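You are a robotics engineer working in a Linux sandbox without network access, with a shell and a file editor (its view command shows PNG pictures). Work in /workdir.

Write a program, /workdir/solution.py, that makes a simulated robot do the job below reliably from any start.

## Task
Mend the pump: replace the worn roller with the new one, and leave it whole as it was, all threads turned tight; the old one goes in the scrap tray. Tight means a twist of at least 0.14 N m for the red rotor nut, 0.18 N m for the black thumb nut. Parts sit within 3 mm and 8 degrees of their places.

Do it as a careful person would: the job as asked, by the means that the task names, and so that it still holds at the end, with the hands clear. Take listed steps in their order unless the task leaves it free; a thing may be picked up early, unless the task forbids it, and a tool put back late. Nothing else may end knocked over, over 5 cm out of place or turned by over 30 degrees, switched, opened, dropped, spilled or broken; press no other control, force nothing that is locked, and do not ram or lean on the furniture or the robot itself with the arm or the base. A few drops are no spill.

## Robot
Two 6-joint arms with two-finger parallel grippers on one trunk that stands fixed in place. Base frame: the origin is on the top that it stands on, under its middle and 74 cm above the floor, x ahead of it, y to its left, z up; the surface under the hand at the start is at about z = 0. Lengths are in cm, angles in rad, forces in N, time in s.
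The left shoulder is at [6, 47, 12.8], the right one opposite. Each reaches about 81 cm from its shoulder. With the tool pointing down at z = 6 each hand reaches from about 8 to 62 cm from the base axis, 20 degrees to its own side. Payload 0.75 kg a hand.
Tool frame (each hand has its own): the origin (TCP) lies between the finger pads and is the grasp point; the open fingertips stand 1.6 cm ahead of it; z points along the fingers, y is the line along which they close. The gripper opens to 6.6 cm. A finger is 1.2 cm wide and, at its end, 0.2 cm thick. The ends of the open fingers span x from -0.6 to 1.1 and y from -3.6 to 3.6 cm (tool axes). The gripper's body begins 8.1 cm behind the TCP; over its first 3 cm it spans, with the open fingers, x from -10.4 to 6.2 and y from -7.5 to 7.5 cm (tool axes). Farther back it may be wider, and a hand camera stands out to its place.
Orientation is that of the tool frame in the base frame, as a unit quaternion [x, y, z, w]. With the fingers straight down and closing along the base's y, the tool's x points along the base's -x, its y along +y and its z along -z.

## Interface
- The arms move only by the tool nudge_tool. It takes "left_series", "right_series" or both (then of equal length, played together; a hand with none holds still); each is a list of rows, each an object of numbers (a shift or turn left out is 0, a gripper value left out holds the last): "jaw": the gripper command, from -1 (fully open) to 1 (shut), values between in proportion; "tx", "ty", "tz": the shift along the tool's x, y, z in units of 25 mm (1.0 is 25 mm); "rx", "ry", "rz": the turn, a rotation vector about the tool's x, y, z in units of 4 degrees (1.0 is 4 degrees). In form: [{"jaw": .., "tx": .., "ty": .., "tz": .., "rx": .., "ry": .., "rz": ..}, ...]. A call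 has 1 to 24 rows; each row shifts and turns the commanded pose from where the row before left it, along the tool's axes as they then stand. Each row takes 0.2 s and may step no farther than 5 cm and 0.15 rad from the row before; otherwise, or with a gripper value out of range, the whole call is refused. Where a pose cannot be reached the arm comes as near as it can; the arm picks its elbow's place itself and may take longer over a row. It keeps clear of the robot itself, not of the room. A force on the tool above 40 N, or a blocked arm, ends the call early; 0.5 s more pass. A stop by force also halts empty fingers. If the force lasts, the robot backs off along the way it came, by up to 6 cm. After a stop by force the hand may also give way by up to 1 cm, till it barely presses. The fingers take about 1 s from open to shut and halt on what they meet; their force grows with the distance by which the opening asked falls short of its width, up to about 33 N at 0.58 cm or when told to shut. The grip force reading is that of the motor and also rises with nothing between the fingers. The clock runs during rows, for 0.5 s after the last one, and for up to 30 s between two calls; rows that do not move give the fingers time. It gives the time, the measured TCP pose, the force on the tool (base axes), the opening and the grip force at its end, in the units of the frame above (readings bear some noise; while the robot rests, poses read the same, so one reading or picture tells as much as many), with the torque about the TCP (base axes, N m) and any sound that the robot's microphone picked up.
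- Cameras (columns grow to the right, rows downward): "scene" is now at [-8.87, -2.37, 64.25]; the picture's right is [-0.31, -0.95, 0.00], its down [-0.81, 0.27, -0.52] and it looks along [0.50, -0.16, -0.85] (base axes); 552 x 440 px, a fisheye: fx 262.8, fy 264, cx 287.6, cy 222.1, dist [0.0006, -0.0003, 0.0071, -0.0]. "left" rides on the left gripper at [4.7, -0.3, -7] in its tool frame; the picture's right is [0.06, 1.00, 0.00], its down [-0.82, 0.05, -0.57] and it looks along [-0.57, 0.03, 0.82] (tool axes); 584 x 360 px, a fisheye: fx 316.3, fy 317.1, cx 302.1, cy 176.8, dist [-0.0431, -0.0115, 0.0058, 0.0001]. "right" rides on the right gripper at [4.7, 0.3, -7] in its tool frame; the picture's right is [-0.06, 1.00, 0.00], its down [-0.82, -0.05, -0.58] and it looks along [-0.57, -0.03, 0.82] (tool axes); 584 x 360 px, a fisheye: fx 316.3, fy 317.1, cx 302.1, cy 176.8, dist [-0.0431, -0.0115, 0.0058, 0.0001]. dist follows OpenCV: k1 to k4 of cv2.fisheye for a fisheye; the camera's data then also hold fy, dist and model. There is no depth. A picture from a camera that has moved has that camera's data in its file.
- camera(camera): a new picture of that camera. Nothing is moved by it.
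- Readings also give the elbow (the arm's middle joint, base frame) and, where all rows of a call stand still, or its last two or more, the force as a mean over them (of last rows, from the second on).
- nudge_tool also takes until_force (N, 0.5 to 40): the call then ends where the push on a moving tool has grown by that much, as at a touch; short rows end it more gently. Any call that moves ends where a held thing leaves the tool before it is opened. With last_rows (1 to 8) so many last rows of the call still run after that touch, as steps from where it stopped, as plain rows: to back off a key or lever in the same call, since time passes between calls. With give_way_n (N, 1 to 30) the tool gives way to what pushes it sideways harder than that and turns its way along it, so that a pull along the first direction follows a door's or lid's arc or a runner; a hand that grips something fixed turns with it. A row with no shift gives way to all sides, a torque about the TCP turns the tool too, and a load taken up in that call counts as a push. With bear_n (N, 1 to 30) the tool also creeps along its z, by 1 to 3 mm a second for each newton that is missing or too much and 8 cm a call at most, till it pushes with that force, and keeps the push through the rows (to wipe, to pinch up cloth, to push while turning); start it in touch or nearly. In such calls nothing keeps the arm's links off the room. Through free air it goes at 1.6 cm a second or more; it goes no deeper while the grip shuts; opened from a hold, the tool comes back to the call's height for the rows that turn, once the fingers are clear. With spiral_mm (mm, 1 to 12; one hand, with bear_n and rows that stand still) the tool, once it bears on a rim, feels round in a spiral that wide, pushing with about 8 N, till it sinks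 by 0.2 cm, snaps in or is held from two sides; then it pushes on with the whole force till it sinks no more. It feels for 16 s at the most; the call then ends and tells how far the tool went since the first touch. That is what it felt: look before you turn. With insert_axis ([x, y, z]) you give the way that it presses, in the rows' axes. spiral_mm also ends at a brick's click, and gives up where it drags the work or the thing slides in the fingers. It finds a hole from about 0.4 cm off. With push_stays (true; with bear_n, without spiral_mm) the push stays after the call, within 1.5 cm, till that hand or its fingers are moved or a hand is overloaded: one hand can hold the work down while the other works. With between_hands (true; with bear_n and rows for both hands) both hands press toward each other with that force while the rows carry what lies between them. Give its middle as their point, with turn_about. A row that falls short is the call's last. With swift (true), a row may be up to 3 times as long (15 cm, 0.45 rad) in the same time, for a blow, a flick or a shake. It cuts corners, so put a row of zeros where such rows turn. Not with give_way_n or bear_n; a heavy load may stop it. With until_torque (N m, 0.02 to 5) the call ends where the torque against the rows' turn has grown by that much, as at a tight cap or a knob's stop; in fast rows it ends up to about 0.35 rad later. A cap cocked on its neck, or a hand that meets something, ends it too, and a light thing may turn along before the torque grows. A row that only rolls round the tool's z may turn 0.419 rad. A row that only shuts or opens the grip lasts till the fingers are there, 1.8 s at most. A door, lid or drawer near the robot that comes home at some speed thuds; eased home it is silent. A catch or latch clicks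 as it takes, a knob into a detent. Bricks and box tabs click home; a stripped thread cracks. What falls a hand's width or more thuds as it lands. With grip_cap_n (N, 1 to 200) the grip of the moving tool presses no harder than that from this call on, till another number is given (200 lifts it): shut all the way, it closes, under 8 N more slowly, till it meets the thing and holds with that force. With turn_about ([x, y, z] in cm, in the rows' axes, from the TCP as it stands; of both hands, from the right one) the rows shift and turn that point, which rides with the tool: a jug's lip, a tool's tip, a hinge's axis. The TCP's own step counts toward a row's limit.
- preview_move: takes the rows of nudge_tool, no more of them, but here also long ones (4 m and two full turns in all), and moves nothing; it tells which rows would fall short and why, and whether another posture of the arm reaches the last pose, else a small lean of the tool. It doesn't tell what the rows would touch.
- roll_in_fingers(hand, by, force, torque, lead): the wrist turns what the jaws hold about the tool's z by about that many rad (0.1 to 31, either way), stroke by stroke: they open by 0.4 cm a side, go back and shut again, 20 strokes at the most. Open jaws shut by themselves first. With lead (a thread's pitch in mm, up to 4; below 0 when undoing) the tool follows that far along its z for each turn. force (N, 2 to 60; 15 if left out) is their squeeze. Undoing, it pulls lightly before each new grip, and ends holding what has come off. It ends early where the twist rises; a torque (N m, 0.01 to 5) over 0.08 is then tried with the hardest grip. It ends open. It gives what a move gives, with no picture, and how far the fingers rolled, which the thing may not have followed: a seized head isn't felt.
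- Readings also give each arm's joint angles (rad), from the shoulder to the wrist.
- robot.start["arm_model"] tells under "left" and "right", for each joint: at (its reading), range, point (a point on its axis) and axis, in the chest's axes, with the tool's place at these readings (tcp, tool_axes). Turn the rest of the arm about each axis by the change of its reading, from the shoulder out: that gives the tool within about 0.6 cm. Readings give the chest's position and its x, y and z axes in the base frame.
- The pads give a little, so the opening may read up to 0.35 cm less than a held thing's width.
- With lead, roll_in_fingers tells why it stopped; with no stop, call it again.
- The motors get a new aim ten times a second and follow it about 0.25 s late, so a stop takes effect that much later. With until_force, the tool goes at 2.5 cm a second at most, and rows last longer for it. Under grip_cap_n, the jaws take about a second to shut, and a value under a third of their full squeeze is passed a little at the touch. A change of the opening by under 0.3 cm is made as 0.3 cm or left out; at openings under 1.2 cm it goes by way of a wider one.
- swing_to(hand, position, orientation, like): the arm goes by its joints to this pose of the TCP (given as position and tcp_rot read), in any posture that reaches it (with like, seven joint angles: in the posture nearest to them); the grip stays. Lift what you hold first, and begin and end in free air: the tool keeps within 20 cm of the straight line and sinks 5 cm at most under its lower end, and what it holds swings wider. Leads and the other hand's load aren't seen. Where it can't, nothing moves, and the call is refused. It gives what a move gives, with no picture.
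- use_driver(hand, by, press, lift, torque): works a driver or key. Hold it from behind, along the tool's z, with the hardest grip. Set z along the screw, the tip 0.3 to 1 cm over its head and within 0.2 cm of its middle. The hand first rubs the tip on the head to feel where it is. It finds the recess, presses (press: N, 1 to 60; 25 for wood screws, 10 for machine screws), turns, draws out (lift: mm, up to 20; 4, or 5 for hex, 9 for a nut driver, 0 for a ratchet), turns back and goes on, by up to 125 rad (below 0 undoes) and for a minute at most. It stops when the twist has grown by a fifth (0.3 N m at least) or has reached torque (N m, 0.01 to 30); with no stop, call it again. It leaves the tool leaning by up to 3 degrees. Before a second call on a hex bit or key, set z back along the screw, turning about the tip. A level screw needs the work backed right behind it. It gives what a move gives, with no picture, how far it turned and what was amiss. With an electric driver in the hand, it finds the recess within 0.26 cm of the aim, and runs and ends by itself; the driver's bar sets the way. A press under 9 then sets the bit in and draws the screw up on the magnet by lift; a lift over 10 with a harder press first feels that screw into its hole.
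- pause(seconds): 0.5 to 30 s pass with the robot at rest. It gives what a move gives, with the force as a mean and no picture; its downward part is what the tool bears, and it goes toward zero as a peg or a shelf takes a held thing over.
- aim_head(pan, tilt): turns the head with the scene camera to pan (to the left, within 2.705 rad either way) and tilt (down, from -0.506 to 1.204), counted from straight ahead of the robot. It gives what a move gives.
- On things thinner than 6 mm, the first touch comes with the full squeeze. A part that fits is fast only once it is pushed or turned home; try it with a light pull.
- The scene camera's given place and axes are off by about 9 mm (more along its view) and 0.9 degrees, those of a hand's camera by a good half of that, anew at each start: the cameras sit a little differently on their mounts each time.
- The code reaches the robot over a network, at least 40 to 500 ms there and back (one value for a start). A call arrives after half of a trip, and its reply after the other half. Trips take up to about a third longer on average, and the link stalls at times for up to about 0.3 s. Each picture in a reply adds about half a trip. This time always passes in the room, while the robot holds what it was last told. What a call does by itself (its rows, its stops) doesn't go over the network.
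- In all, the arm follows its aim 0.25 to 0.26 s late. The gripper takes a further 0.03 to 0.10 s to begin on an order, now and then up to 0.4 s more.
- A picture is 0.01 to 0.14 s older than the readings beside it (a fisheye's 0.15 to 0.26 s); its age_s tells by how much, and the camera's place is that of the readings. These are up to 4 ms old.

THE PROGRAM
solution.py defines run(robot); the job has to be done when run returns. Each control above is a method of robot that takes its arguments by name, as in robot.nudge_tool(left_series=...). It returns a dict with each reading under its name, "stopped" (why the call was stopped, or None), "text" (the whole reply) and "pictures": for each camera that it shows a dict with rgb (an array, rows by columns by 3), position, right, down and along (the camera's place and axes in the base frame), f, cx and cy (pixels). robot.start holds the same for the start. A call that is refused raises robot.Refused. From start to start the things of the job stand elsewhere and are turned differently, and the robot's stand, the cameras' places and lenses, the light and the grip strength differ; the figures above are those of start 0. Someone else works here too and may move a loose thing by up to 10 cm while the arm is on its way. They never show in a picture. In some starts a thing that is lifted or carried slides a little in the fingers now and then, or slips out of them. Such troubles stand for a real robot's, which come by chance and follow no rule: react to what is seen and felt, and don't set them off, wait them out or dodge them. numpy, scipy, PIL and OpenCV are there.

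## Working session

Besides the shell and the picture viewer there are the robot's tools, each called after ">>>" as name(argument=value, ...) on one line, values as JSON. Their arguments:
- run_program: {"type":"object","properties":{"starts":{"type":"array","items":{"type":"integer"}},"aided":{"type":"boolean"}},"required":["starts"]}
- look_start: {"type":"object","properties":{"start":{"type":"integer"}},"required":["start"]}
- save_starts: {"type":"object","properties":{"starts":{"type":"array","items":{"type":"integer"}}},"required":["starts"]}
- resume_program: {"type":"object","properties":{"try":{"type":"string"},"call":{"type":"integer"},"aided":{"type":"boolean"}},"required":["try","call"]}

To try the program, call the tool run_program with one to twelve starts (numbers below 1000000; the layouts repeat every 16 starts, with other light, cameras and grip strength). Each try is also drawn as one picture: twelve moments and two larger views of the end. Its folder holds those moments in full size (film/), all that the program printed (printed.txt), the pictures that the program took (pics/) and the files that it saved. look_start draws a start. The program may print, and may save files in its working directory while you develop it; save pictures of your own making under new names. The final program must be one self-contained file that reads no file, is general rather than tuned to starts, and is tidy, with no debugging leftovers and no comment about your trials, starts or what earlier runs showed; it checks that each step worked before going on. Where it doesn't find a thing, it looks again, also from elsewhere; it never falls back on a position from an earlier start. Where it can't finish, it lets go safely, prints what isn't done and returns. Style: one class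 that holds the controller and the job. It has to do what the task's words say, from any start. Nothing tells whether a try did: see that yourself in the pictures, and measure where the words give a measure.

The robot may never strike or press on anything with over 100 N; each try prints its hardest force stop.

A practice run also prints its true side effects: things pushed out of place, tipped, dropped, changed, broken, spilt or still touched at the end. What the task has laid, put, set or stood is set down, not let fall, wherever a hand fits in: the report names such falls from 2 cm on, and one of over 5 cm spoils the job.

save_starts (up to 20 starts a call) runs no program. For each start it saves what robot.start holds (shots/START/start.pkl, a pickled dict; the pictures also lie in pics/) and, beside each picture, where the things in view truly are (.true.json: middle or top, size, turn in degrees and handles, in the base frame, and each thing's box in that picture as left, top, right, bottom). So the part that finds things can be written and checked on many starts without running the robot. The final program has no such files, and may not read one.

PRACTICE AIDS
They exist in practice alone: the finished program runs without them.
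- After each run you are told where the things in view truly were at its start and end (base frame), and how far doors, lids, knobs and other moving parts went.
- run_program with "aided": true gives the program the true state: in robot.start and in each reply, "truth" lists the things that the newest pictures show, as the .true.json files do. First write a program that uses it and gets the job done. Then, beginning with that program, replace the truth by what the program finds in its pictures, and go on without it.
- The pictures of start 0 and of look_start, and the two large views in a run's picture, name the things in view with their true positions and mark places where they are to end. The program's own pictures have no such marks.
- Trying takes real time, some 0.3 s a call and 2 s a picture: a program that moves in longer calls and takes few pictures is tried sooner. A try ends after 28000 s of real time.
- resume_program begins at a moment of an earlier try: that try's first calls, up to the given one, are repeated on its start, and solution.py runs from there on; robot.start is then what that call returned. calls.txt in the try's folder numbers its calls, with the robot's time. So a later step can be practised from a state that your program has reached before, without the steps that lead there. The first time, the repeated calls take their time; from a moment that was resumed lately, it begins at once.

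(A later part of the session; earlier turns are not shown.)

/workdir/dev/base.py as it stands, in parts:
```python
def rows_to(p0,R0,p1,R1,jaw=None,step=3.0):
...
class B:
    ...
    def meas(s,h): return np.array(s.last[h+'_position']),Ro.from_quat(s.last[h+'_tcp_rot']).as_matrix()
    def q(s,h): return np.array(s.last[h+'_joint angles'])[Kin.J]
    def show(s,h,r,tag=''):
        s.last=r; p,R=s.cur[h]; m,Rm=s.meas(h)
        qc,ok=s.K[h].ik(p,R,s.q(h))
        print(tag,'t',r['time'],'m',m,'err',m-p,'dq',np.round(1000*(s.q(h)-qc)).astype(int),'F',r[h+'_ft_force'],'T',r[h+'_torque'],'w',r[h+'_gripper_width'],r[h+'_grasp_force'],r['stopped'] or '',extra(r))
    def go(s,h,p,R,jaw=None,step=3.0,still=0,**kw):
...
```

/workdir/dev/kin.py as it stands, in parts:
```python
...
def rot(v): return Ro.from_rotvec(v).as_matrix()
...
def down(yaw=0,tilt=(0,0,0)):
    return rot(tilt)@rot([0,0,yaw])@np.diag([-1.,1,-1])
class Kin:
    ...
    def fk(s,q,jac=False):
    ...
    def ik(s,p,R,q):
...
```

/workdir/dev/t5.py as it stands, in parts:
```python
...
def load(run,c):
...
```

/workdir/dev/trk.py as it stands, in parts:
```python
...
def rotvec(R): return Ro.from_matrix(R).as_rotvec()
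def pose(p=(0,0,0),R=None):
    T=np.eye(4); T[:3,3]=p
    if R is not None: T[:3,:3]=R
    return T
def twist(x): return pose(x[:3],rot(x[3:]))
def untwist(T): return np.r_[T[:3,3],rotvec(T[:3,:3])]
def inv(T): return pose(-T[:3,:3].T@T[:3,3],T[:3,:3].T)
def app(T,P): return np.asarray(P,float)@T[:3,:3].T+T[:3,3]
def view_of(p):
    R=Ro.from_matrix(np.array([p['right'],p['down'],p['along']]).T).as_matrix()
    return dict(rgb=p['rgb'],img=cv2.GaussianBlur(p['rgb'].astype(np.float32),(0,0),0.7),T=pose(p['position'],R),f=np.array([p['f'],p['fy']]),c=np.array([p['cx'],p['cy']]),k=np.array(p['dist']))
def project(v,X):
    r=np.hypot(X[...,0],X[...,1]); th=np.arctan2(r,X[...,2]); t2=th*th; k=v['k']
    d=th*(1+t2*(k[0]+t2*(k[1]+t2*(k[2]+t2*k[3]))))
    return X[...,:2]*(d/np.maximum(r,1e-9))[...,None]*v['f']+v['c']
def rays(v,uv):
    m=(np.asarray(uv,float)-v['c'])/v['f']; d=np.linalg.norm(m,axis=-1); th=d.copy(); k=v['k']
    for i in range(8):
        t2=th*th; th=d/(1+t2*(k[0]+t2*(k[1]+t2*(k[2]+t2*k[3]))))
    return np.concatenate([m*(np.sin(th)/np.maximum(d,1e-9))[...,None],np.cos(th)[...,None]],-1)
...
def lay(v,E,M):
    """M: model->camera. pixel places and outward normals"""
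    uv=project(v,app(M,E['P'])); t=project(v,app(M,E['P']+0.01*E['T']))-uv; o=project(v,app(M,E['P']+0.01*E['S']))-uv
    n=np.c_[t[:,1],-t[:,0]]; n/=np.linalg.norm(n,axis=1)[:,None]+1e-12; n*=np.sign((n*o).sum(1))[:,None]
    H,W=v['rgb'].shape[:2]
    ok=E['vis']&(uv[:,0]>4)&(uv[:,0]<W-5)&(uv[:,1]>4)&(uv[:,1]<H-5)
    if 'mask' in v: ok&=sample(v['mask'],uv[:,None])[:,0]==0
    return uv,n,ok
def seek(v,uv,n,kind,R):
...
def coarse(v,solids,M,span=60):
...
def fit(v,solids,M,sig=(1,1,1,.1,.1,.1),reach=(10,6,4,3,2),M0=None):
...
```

View /workdir/view/a.png

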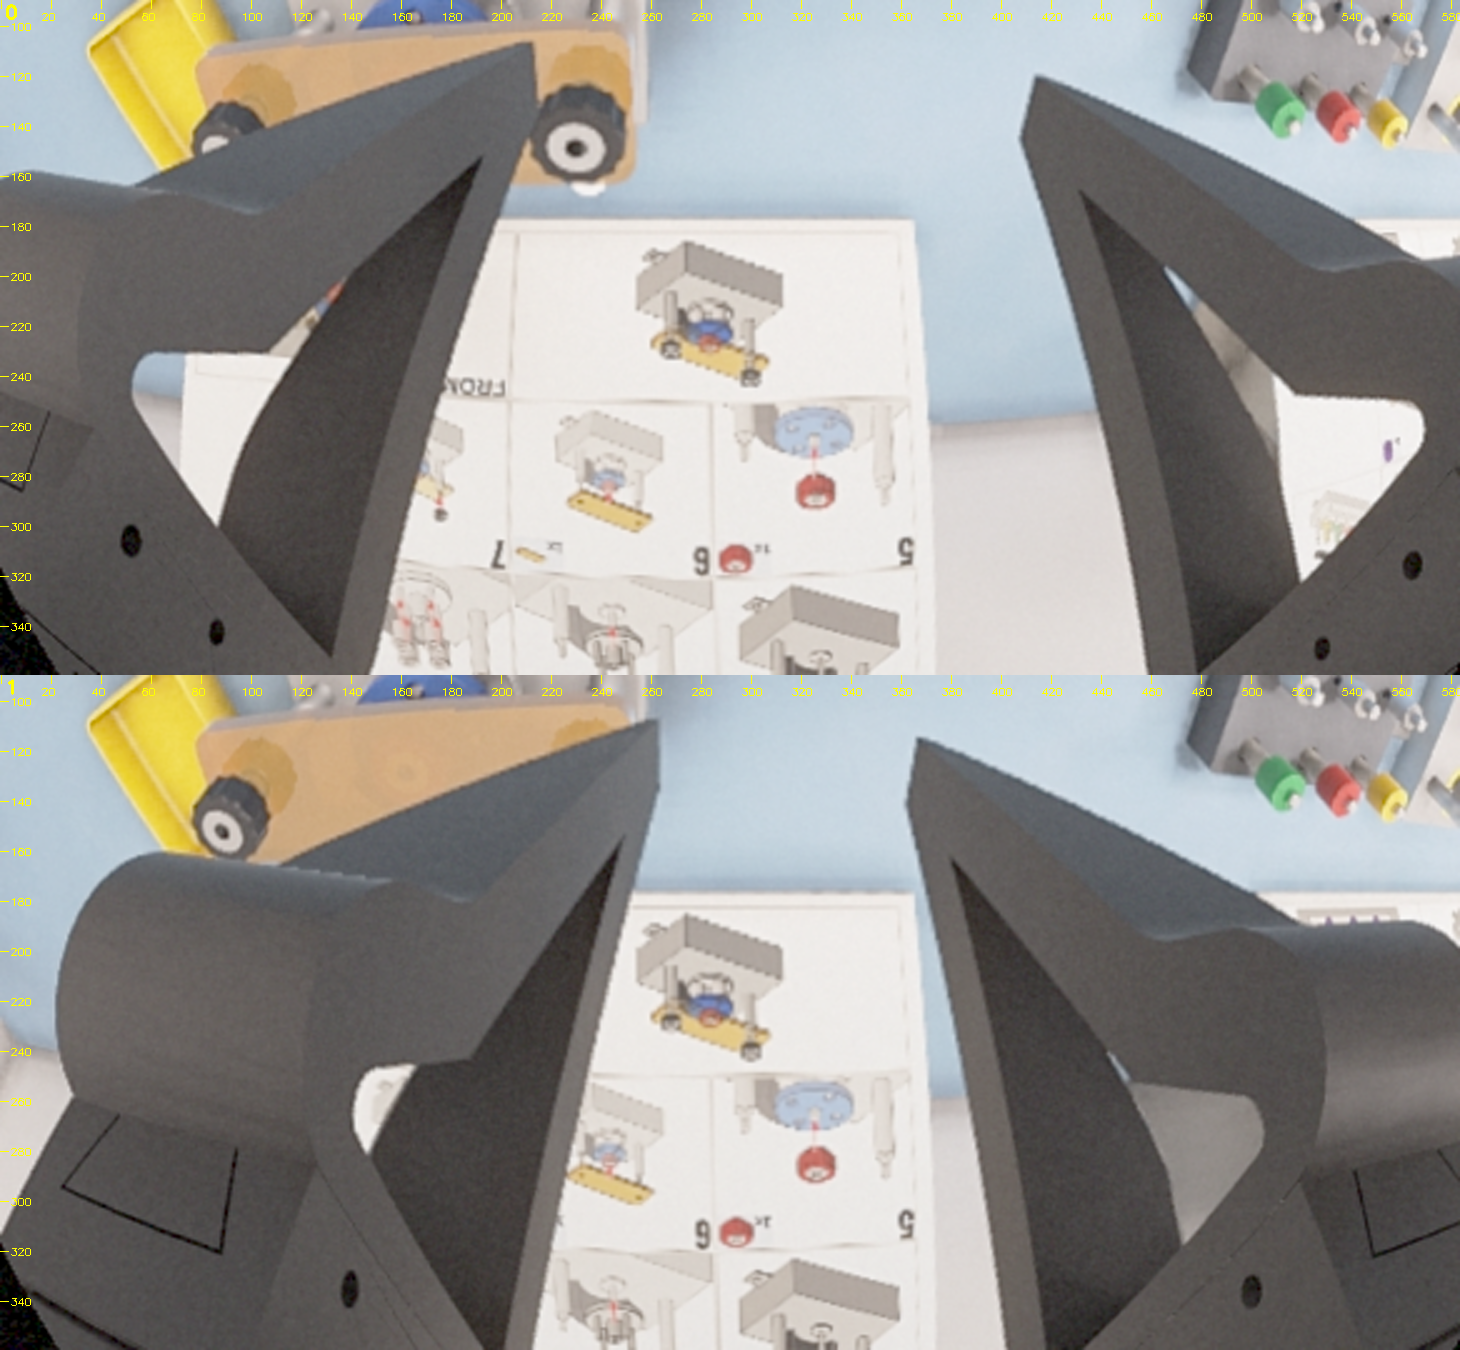

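```bash
cd /workdir/dev; cat > t7.py <<'E'
from trk import *; from m import mont
from scipy.optimize import least_squares
def nominal(d,p,h):
    return inv(view_of(p)['T'])@pose(d[h+'_position'],Ro.from_quat(d[h+'_tcp_rot']).as_matrix())
def fing(F,w):
    A=np.array([F[0],F[1],F[2]]);B=np.array([F[3],F[4],F[5]]);C=np.array([F[6],F[7],-4.]);D=np.array([F[8],F[9],-2.5]);A2=np.array([F[0],F[10],F[2]])
    P=[];T=[];S=[]
    for s in(-1,1):
        m=np.array([1,s,1]); o=np.array([0,s*w/2,0])
        for a,b,t,out in((A,B,np.linspace(.2,.8,6),[0,-1,1]),(B,C,np.linspace(.05,1,24),[-1,-1,0]),(A2,D,np.linspace(.08,.85,20),[1,1,1])):
            P.append((a+t[:,None]*(b-a))*m+o); T.append(np.tile((b-a)*m,(len(t),1))); S.append(np.tile(out*m,(len(t),1)))
    P=np.vstack(P); return dict(P=P,T=np.vstack(T),S=np.vstack(S)*1.,kind=np.array(['dark']*len(P)),w=np.ones(len(P)),vis=np.ones(len(P),bool))
import trk
trk.edges=lambda s,eye:s
log=pickle.load(open('../runs/004_start14/log.pkl','rb'))
v=view_of(log[0]); M0=nominal(log[0]['read'],log[0],'left'); print(inv(M0))
obs={6.6:dict(A=[(212,107),(414,120)],B=[(214.5,134),(408,145)],C=[(148,360),(459,360)],D=[(54,163),(566,193)]),3.3:dict(A=[(262,107),(366.5,115)],B=[(263,135),(362,141)],C=[(212,360),(402,360)],D=[(110,164),(520,189)])}
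F=np.array([.6,0,1.6,-.6,0,1.6,-1,0,2,2,.1])
def f(x):
    F=x[6:];M=M0@twist(x[:6]);r=[]
    for w,o in obs.items():
        for i,s in enumerate((-1,1)):
            pt=lambda p:app(M,np.array(p)*[1,s,1]+[0,s*w/2,0])
            r+=list(project(v,pt(F[:3]))-o['A'][i])+list(project(v,pt(F[3:6]))-o['B'][i])
            for a,b,k in((F[3:6],[F[6],F[7],-4],'C'),(F[:3],[F[8],F[9],-2.5],'D')):
                n=np.cross(pt(a),pt(b)); r.append(300*rays(v,o[k][i])@n/np.linalg.norm(n))
    return np.r_[r,x[:3]/.5,x[3:6]/.01,(x[[6,8,9,11]]-[.6,1.6,-.6,1.6])/.1,x[16]-.1]
o=least_squares(f,np.r_[np.zeros(6),F]); F=o.x[6:]; print(o.x,o.cost)
cams=[]
for s in range(16):
    d=pickle.load(open(f'../shots/{s}/start.pkl','rb'))
    for h in('left','right'):
        v=view_of(d['pictures'][h]); v['w']=d[h+'_gripper_width']; c=dict(name=(s,h),M0=nominal(d,d['pictures'][h],h),V=[v]); cams.append(c)
        if s in(7,14):
            for e in pickle.load(open(f'../runs/004_start{s}/log.pkl','rb')):
                if e['hand']==h and e['tag']=='jaw': v=view_of(e); v['w']=e['read'][h+'_gripper_width']; c['V'].append(v)
for c in cams:
    v=c['V'][0]; E=fing(F,v['w']); best=None
    for dz in(-.8,0,.8):
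        M=pose([0,0,dz])@c['M0']; M2=coarse(v,E,M,50); M=pose(app(M2,[0,0,1])-app(M,[0,0,1]))@M
        M,i=fit(v,E,M,sig=(1,1,1,.01,.01,.01),reach=(14,10,6,4,2),M0=c['M0'])
        if best is None or i['n']>best[1]['n']: best=M,i
    c['M']=best[0]; c['i']=best[1]
print([c['i']['n'] for c in cams])
for rnd in range(4):
    for c in cams:
        for v in c['V']:
            E=fing(F,v['w']); uv,n,ok=lay(v,E,c['M']); off,fo=seek(v,uv,n,E['kind'],4 if rnd<2 else 2); v['o']=(uv+off[:,None]*n,n,ok&fo)
    def rc(c,F,M): return np.concatenate([(((v['o'][0]-project(v,app(M,fing(F,v['w'])['P'])))*v['o'][1]).sum(1))[v['o'][2]] for v in c['V']])
    for it in range(3):
        N=11+6*len(cams); H=np.zeros((N,N));g=np.zeros(N)
        for k,c in enumerate(cams):
            r=rc(c,F,c['M']); J=np.zeros((len(r),N))
            for i in range(11): J[:,i]=(r-rc(c,F+1e-5*np.eye(11)[i],c['M']))/1e-5
            sl=slice(11+6*k,17+6*k)
            for i in range(6): J[:,11+6*k+i]=(r-rc(c,F,twist(1e-6*np.eye(6)[i])@c['M']))/1e-6
            w=1/(1+(r/.5)**2)/.5**2; H+=J.T@(w[:,None]*J); g+=J.T@(w*r)
            W=np.diag(1/np.array([.3]*3+[.005]*3)**2); H[sl,sl]+=W; g[sl]+=W@untwist(c['M0']@inv(c['M'])); c['rms']=1.48*np.median(np.abs(r))
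        for a,val in(({0:1,3:1},0),({2:1,5:1},3.2)):
            j=np.zeros(N)
            for i in a:j[i]=1
            H+=1e4*np.outer(j,j); g+=1e4*j*(val-j[:11]@F)
        d=np.linalg.solve(H+1e-3*np.eye(N),g); F=F+d[:11]
        for k,c in enumerate(cams): c['M']=twist(d[11+6*k:17+6*k])@c['M']
    print(F,np.median([c['rms'] for c in cams]))
X=np.array([np.r_[inv(c['M'])[:3,3]-inv(c['M0'])[:3,3],np.degrees(rotvec(c['M'][:3,:3].T@c['M0'][:3,:3]))] for c in cams])
print(X.mean(0),X.std(0))
for c,x in zip(cams,X):
    if c['name'][0] in(0,7,14): print(c['name'],x,untwist(inv(c['M'])@c['M0'])[:3],c['rms'])
E
time python3 t7.py
```

```text
[[ 0.06  -0.818 -0.573  4.682]
 [ 0.998  0.048  0.036 -0.306]
 [-0.002 -0.574  0.819 -7.027]
 [ 0.     0.     0.     1.   ]]
[ 0.327  0.342  0.519 -0.006  0.     0.002  0.503  0.003  1.594 -0.49  -0.003  1.626 -2.567  0.567  1.158  2.332  0.1  ] 3.8269471026786657
[np.int64(96), np.int64(96), np.int64(99), np.int64(100), np.int64(97), np.int64(99), np.int64(100), np.int64(100), np.int64(97), np.int64(98), np.int64(97), np.int64(56), np.int64(84), np.int64(99), np.int64(100), np.int64(96), np.int64(100), np.int64(99), np.int64(97), np.int64(99), np.int64(100), np.int64(100), np.int64(97), np.int64(96), np.int64(96), np.int64(93), np.int64(67), np.int64(98), np.int64(99), np.int64(94), np.int64(96), np.int64(100)]
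[ 0.489 -0.002  1.607 -0.482 -0.011  1.592 -2.528  0.565  1.328  1.942  0.217] 0.10815134874132504
[ 0.491 -0.002  1.608 -0.483 -0.012  1.591 -2.532  0.565  1.315  1.976  0.205] 0.10295155633952871
[ 0.491 -0.002  1.608 -0.483 -0.012  1.591 -2.532  0.565  1.313  1.982  0.204] 0.10686472274181971
[ 0.491 -0.002  1.608 -0.483 -0.012  1.591 -2.532  0.565  1.314  1.98   0.205] 0.10863223377318135
[-0.421  0.077  0.055 -0.115 -0.054 -0.006] [0.422 0.286 0.404 0.304 0.21  0.501]
(0, 'left') [-0.48  -0.211  0.282 -0.515 -0.557  0.062] [-0.548 -0.153  0.234] 0.1425557876713555
(0, 'right') [-0.229 -0.055  0.405  0.085 -0.002  0.478] [-0.227 -0.105  0.404] 0.11738052703392471
(7, 'left') [-0.538  0.338  0.02  -0.941  0.056 -0.315] [-0.529  0.48   0.02 ] 0.13732346682153987
(7, 'right') [-0.833  0.441 -0.113 -0.247 -0.078  0.716] [-0.839  0.413 -0.119] 0.11444428265422565
(14, 'left') [-0.274 -0.344 -0.585  0.322 -0.24  -0.214] [-0.302 -0.366 -0.603] 0.12291282698936797
(14, 'right') [-0.845  0.661  0.163  0.087 -0.132 -0.395] [-0.863  0.683  0.152] 0.10193378074540539
real	0m5.681s
user	0m7.985s
sys	0m0.423s
```

```bash
cd /workdir
cat > dev/e4.py <<'E'
import sys
def run(robot):
    out=open('out.txt','w'); sys.stdout,old=out,sys.stdout
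    try: run2(robot)
    finally: sys.stdout=old; out.close()
def run2(robot):
    b=B(robot); s=robot.start; h='left'; K=b.K[h]
    b.go('right',[25,-32,28],down())
    rng=np.random.default_rng(0)
    def sync(p,R):
        r=robot.swing_to(hand=h,position=list(map(float,p)),orientation=list(map(float,Ro.from_matrix(R).as_quat()))); b.cur[h]=[np.array(p,float),R]; b.show(h,r,'swing')
    def quiet(p,R,n=1):
        rows=rows_to(*b.cur[h],p,R)+[{}]*n
        b.last=robot.nudge_tool(left_series=rows); b.cur[h]=[p,R]
    def qm(): return K.ik(*b.meas(h),b.q(h))[0]
    c=np.array([20,-1,12.])
    sync([20,8,24],down()); sync([20,8,24],down()); sync([20,8,23.5],down())
    b.go(h,[20,8,23.5],down())
    b.go(h,[18,8,12],down())
    # slow ramps, one joint
    for j,amp in((0,12),(1,40),(2,30),(4,20)):
        q0=K.ik(*b.cur[h],b.q(h))[0]; q=q0.copy(); res=[]
        for a in list(np.linspace(0,1.5,7))+list(np.linspace(1.25,-1.5,12))+list(np.linspace(-1.25,0,6)):
            q[j]=q0[j]+a*amp/1000; quiet(*K.fk(q)); res.append((a*amp,1000*(qm()[j]-q0[j])))
        print('ramp',j,' '.join(f'{a:.0f}:{m:.1f}' for a,m in res))
    D=np.array([4,20,15,4,7,5])/1000
    for mode in('plain','jump','wrist'):
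        rng=np.random.default_rng(0)
        for t in range(7):
            p=c+rng.uniform(-1,1,3)*[2,2,2]; R=down()
            quiet(p+[0,0,4],R); q1=qm(); quiet(p,R); sg=np.sign(qm()-q1); es=[]
            for it in range(7):
                m,Rm=b.meas(h); e=p-m; er=rotvec(R@Rm.T); es.append(f'{10*np.hypot(*e[:2]):.1f}/{10*e[2]:.1f}/{np.degrees(np.linalg.norm(er)):.1f}')
                if it==6: break
                qn=qm(); qc=K.ik(*b.cur[h],qn)[0]
                if mode=='plain': quiet(b.cur[h][0]+e,rot(er)@b.cur[h][1]); continue
                J=K.fk(qn,True)[2]
                if mode=='jump': d=np.linalg.solve(J,np.r_[e,er]); thr=np.array([.5,1.5,1.5,2,2,3])/1000
                else:
                    W=np.array([1,1,.4,3,3,3]); lam=np.array([3,15,15,2,2,1]) if it else np.zeros(6)
                    A=W[:,None]*J; d=np.linalg.solve(A.T@A+np.diag(lam**2.),A.T@(W*np.r_[e,er])); thr=np.array([.5,2,2,1,1,3])/1000
                new=np.where(np.abs(d)>thr,np.sign(d),sg)
                qc=qc+np.where(np.abs(d)>thr,d,0)+(new-sg)*D*0.8; sg=new
                quiet(*K.fk(qc))
            print(mode,*es)
E
cat dev/kin.py dev/base.py dev/e4.py > solution.py
```

```text
(no output)
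```

>>> run_program(starts=[7])

```text
start 7: the program ran to its end; ended at 306 s after 274 calls; force stops 0; side effects: none; picture: runs/005_start7/film.png
truly, at the start (base frame, cm): steel rotor middle [34.7, 3.0, 7.3], turned -90.0 degrees; roller middle [42.0, -8.1, 1.1], turned 91.0 degrees; blue rotor disc middle [34.7, 3.0, 8.9], turned -90.0 degrees; amber pump guard middle [34.7, 3.0, 11.7], turned -90.0 degrees; black thumb nut middle [34.7, 9.0, 13.0], turned -90.0 degrees; black thumb nut middle [34.7, -3.0, 13.0], turned -90.0 degrees; worn roller middle [32.8, 3.0, 7.3], turned -90.0 degrees; scrap tray top [29.5, -30.0, 0.4], turned 42.0 degrees; scrap tray middle [29.5, -30.0, 1.4], turned 42.0 degrees; leaflet middle [56.6, 1.3, 13.3], turned -94.0 degrees; filling nozzle middle [32.2, 40.2, 3.4], turned 90.0 degrees; green piston middle [37.2, 40.2, 4.0], turned 90.0 degrees; filling nozzle middle [32.2, 45.0, 3.4], turned 90.0 degrees; red piston middle [37.2, 45.0, 4.0], turned 90.0 degrees; yellow pump cylinder middle [-2.3, -13.5, 2.8], turned -86.0 degrees; grey parts block middle [34.7, 45.0, 1.4], turned -90.0 degrees
truly, at the end (base frame, cm): steel rotor middle [34.7, 3.0, 7.3], turned -90.0 degrees; roller middle [42.0, -8.1, 1.1], turned 91.0 degrees; roller middle [34.7, 1.1, 7.3], turned -90.0 degrees; blue rotor disc middle [34.7, 3.0, 8.9], turned -90.0 degrees; amber pump guard middle [34.7, 3.0, 11.7], turned -90.0 degrees; black thumb nut middle [34.7, 9.0, 13.0], turned -90.0 degrees; black thumb nut middle [34.7, -3.0, 13.0], turned -90.0 degrees; worn roller middle [32.8, 3.0, 7.3], turned -90.0 degrees; scrap tray top [29.5, -30.0, 0.4], turned 42.0 degrees; yellow pump cylinder middle [-2.3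, -13.5, 2.8], turned -86.0 degrees; scrap tray middle [29.5, -30.0, 1.4], turned 42.0 degrees; leaflet middle [56.6, 1.3, 13.3], turned -94.0 degrees; filling nozzle middle [32.2, 40.2, 3.4], turned 90.0 degrees; green piston middle [37.2, 40.2, 4.0], turned 90.0 degrees
```

```bash
cd /workdir; cut -c1-300 runs/005_start7/out.txt
```

```text
 t 2.2 m [ 25.09 -31.84  27.66] err [ 0.09  0.16 -0.34] dq [-1  5  5  4 -8  0] F [5.9, 4.3, 4.4] T [-0.13, 0.11, -0.02] w 6.6 0.2  
swing t 3.5 m [20.32  7.69 22.52] err [ 0.32 -0.31 -1.48] dq [-4 38 -4 -1  4 -9] F [3.6, -11.3, 4.0] T [0.17, 0.03, -0.01] w 6.6 0.1  
swing t 4.3 m [20.26  7.71 22.5 ] err [ 0.26 -0.29 -1.5 ] dq [-3 37 -2 -1  3 -7] F [4.0, -10.4, 4.2] T [0.17, 0.06, -0.03] w 6.6 0.0  
swing t 5.2 m [20.24  7.75 21.95] err [ 0.24 -0.25 -1.55] dq [-3 37  2 -1  0 -7] F [4.3, -10.3, 4.0] T [0.16, 0.09, 0.01] w 6.6 0.0  
 t 6.1 m [20.23  7.77 21.95] err [ 0.23 -0.23 -1.55] dq [-3 35  4 -1  0 -7] F [3.6, -10.3, 4.1] T [0.19, 0.07, -0.02] w 6.6 0.1  
 t 7.6 m [18.07  7.97 12.  ] err [ 0.07 -0.03  0.  ] dq [-1  5 -8 -1  9 -4] F [0.8, -2.0, 3.4] T [0.17, 0.04, -0.04] w 6.6 0.2  
ramp 0 0:-0.8 3:2.3 6:4.2 9:7.6 12:8.0 15:10.1 18:16.0 15:15.9 12:15.3 9:15.7 6:9.4 3:6.9 0:4.5 -3:2.2 -6:-0.2 -9:-1.5 -12:-6.9 -15:-9.6 -18:-13.3 -15:-13.6 -12:-13.0 -9:-9.7 -6:-9.1 -3:-5.6 0:-4.3
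ramp 1 0:10.4 10:9.4 20:22.5 30:32.4 40:42.9 50:52.3 60:62.9 50:63.0 40:63.6 30:62.6 20:59.4 10:50.5 0:40.1 -10:29.1 -20:22.0 -30:9.2 -40:-2.9 -50:-12.2 -60:-21.4 -50:-22.7 -40:-22.5 -30:-22.3 -20:-15.5 -10:-4.4 0:4.8
ramp 2 0:3.8 8:5.4 15:14.6 22:24.0 30:30.4 38:37.8 45:42.5 38:43.9 30:36.3 22:32.6 15:24.8 8:14.0 0:11.8 -8:1.8 -15:-1.9 -22:-14.7 -30:-16.8 -38:-29.2 -45:-32.9 -38:-32.9 -30:-32.4 -22:-24.2 -15:-21.6 -8:-13.4 0:-8.8
ramp 4 0:4.5 5:5.9 10:7.0 15:8.1 20:17.1 25:22.1 30:23.9 25:23.2 20:25.5 15:24.8 10:15.4 5:15.3 0:9.1 -5:3.2 -10:3.8 -15:-7.9 -20:-7.8 -25:-20.4 -30:-20.1 -25:-20.0 -20:-16.6 -15:-17.0 -10:-6.2 -5:-0.7 0:-1.3
plain 1.4/1.8/0.4 1.3/3.8/0.8 0.4/3.5/0.5 1.8/4.1/0.2 1.4/3.9/0.8 0.8/3.6/0.6 0.5/3.2/0.3
plain 1.4/16.7/2.2 0.6/5.7/0.8 1.8/-0.7/0.3 0.7/-1.0/0.2 0.3/-1.5/0.2 0.3/-1.7/0.2 0.6/-2.0/0.3
plain 0.7/0.1/0.4 0.2/2.9/0.4 0.5/4.3/0.5 0.4/4.4/0.3 0.7/4.3/0.5 0.7/4.1/0.6 1.0/3.6/0.6
plain 2.6/0.9/0.2 0.8/4.5/0.5 1.5/4.8/0.6 1.6/4.7/0.7 0.3/4.7/0.5 0.3/1.7/0.2 0.4/1.3/0.2
plain 1.2/3.9/0.8 0.8/9.9/1.1 0.7/9.8/1.1 0.8/-0.6/0.4 0.3/-0.7/0.2 0.8/-1.0/0.2 0.9/-1.1/0.2
plain 1.8/14.5/1.9 0.2/8.4/1.2 1.3/-2.0/0.6 0.9/-0.5/0.4 1.2/-0.7/0.4 2.5/-3.5/0.5 0.5/-3.8/0.3
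plain 0.5/0.5/0.4 0.6/2.3/0.2 0.2/2.6/0.4 0.4/3.2/0.4 0.4/4.2/0.2 1.6/4.0/0.6 0.9/-0.4/0.5
jump 0.9/2.4/0.5 0.3/4.9/0.3 0.7/-3.5/0.1 0.4/2.1/0.3 0.5/-3.7/0.1 1.5/2.6/0.5 5.5/-5.1/1.4
jump 1.5/14.9/2.0 0.7/4.4/0.5 2.7/-2.1/0.6 2.6/0.7/0.5 2.9/-3.0/1.0 3.5/3.0/1.2 2.1/-0.2/0.5
jump 0.8/1.3/0.4 0.8/1.3/0.4 0.6/1.1/0.1 1.6/0.9/0.5 1.5/0.8/0.4 1.6/-3.7/0.5 0.5/1.1/0.4
jump 0.9/1.1/0.6 1.0/3.4/0.2 1.9/-2.9/0.3 1.6/3.8/0.5 1.2/-3.6/0.6 1.5/-1.1/0.4 2.7/-2.3/0.6
jump 0.8/6.4/0.8 0.8/-0.5/0.1 0.8/-7.4/0.3 0.3/2.4/0.2 0.6/0.8/0.3 0.6/-2.8/0.3 1.2/1.3/0.2
jump 1.8/12.8/1.6 1.1/8.5/1.0 0.7/-3.6/0.5 0.3/0.1/0.3 1.8/-3.3/0.4 1.6/3.4/0.3 0.5/-2.5/0.2
jump 0.8/1.6/0.4 0.5/2.7/0.6 1.8/2.0/0.4 2.1/-3.0/0.0 1.6/2.5/0.2 1.6/-4.6/0.4 1.1/2.5/0.3
wrist 1.5/1.6/0.5 1.4/4.1/0.8 1.5/-0.1/0.5 1.0/-2.0/0.3 1.8/-2.4/0.5 1.3/-2.6/0.6 2.7/-2.4/0.8
wrist 2.6/16.8/2.4 0.8/4.0/0.6 4.4/-1.9/0.6 2.4/-5.7/0.4 3.4/2.3/0.8 1.9/2.3/0.3 1.7/2.0/0.3
wrist 0.6/1.1/0.4 1.2/3.9/0.6 0.6/-1.6/0.4 0.8/-2.4/0.4 1.3/-2.4/0.5 1.4/-2.4/0.2 0.6/-2.1/0.3
wrist 2.0/2.5/0.3 1.5/-3.1/0.4 2.0/1.1/0.9 0.8/3.3/0.6 2.2/2.8/1.2 1.2/1.9/0.6 0.4/1.3/0.3
wrist 1.0/5.1/0.9 1.4/1.0/0.5 0.7/1.0/0.2 0.8/0.7/0.2 0.9/0.5/0.3 1.3/0.1/0.6 2.0/-0.0/0.2
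wrist 0.8/10.3/1.3 1.1/-3.6/0.7 0.4/-3.6/0.5 0.6/-2.2/0.4 0.5/0.3/0.2 2.3/1.1/0.7 1.9/1.1/0.6
wrist 0.7/0.7/0.5 1.5/4.4/0.5 3.7/-2.6/1.1 1.0/-3.5/0.4 1.6/1.3/0.5 1.5/2.1/0.6 1.9/2.2/0.3
```

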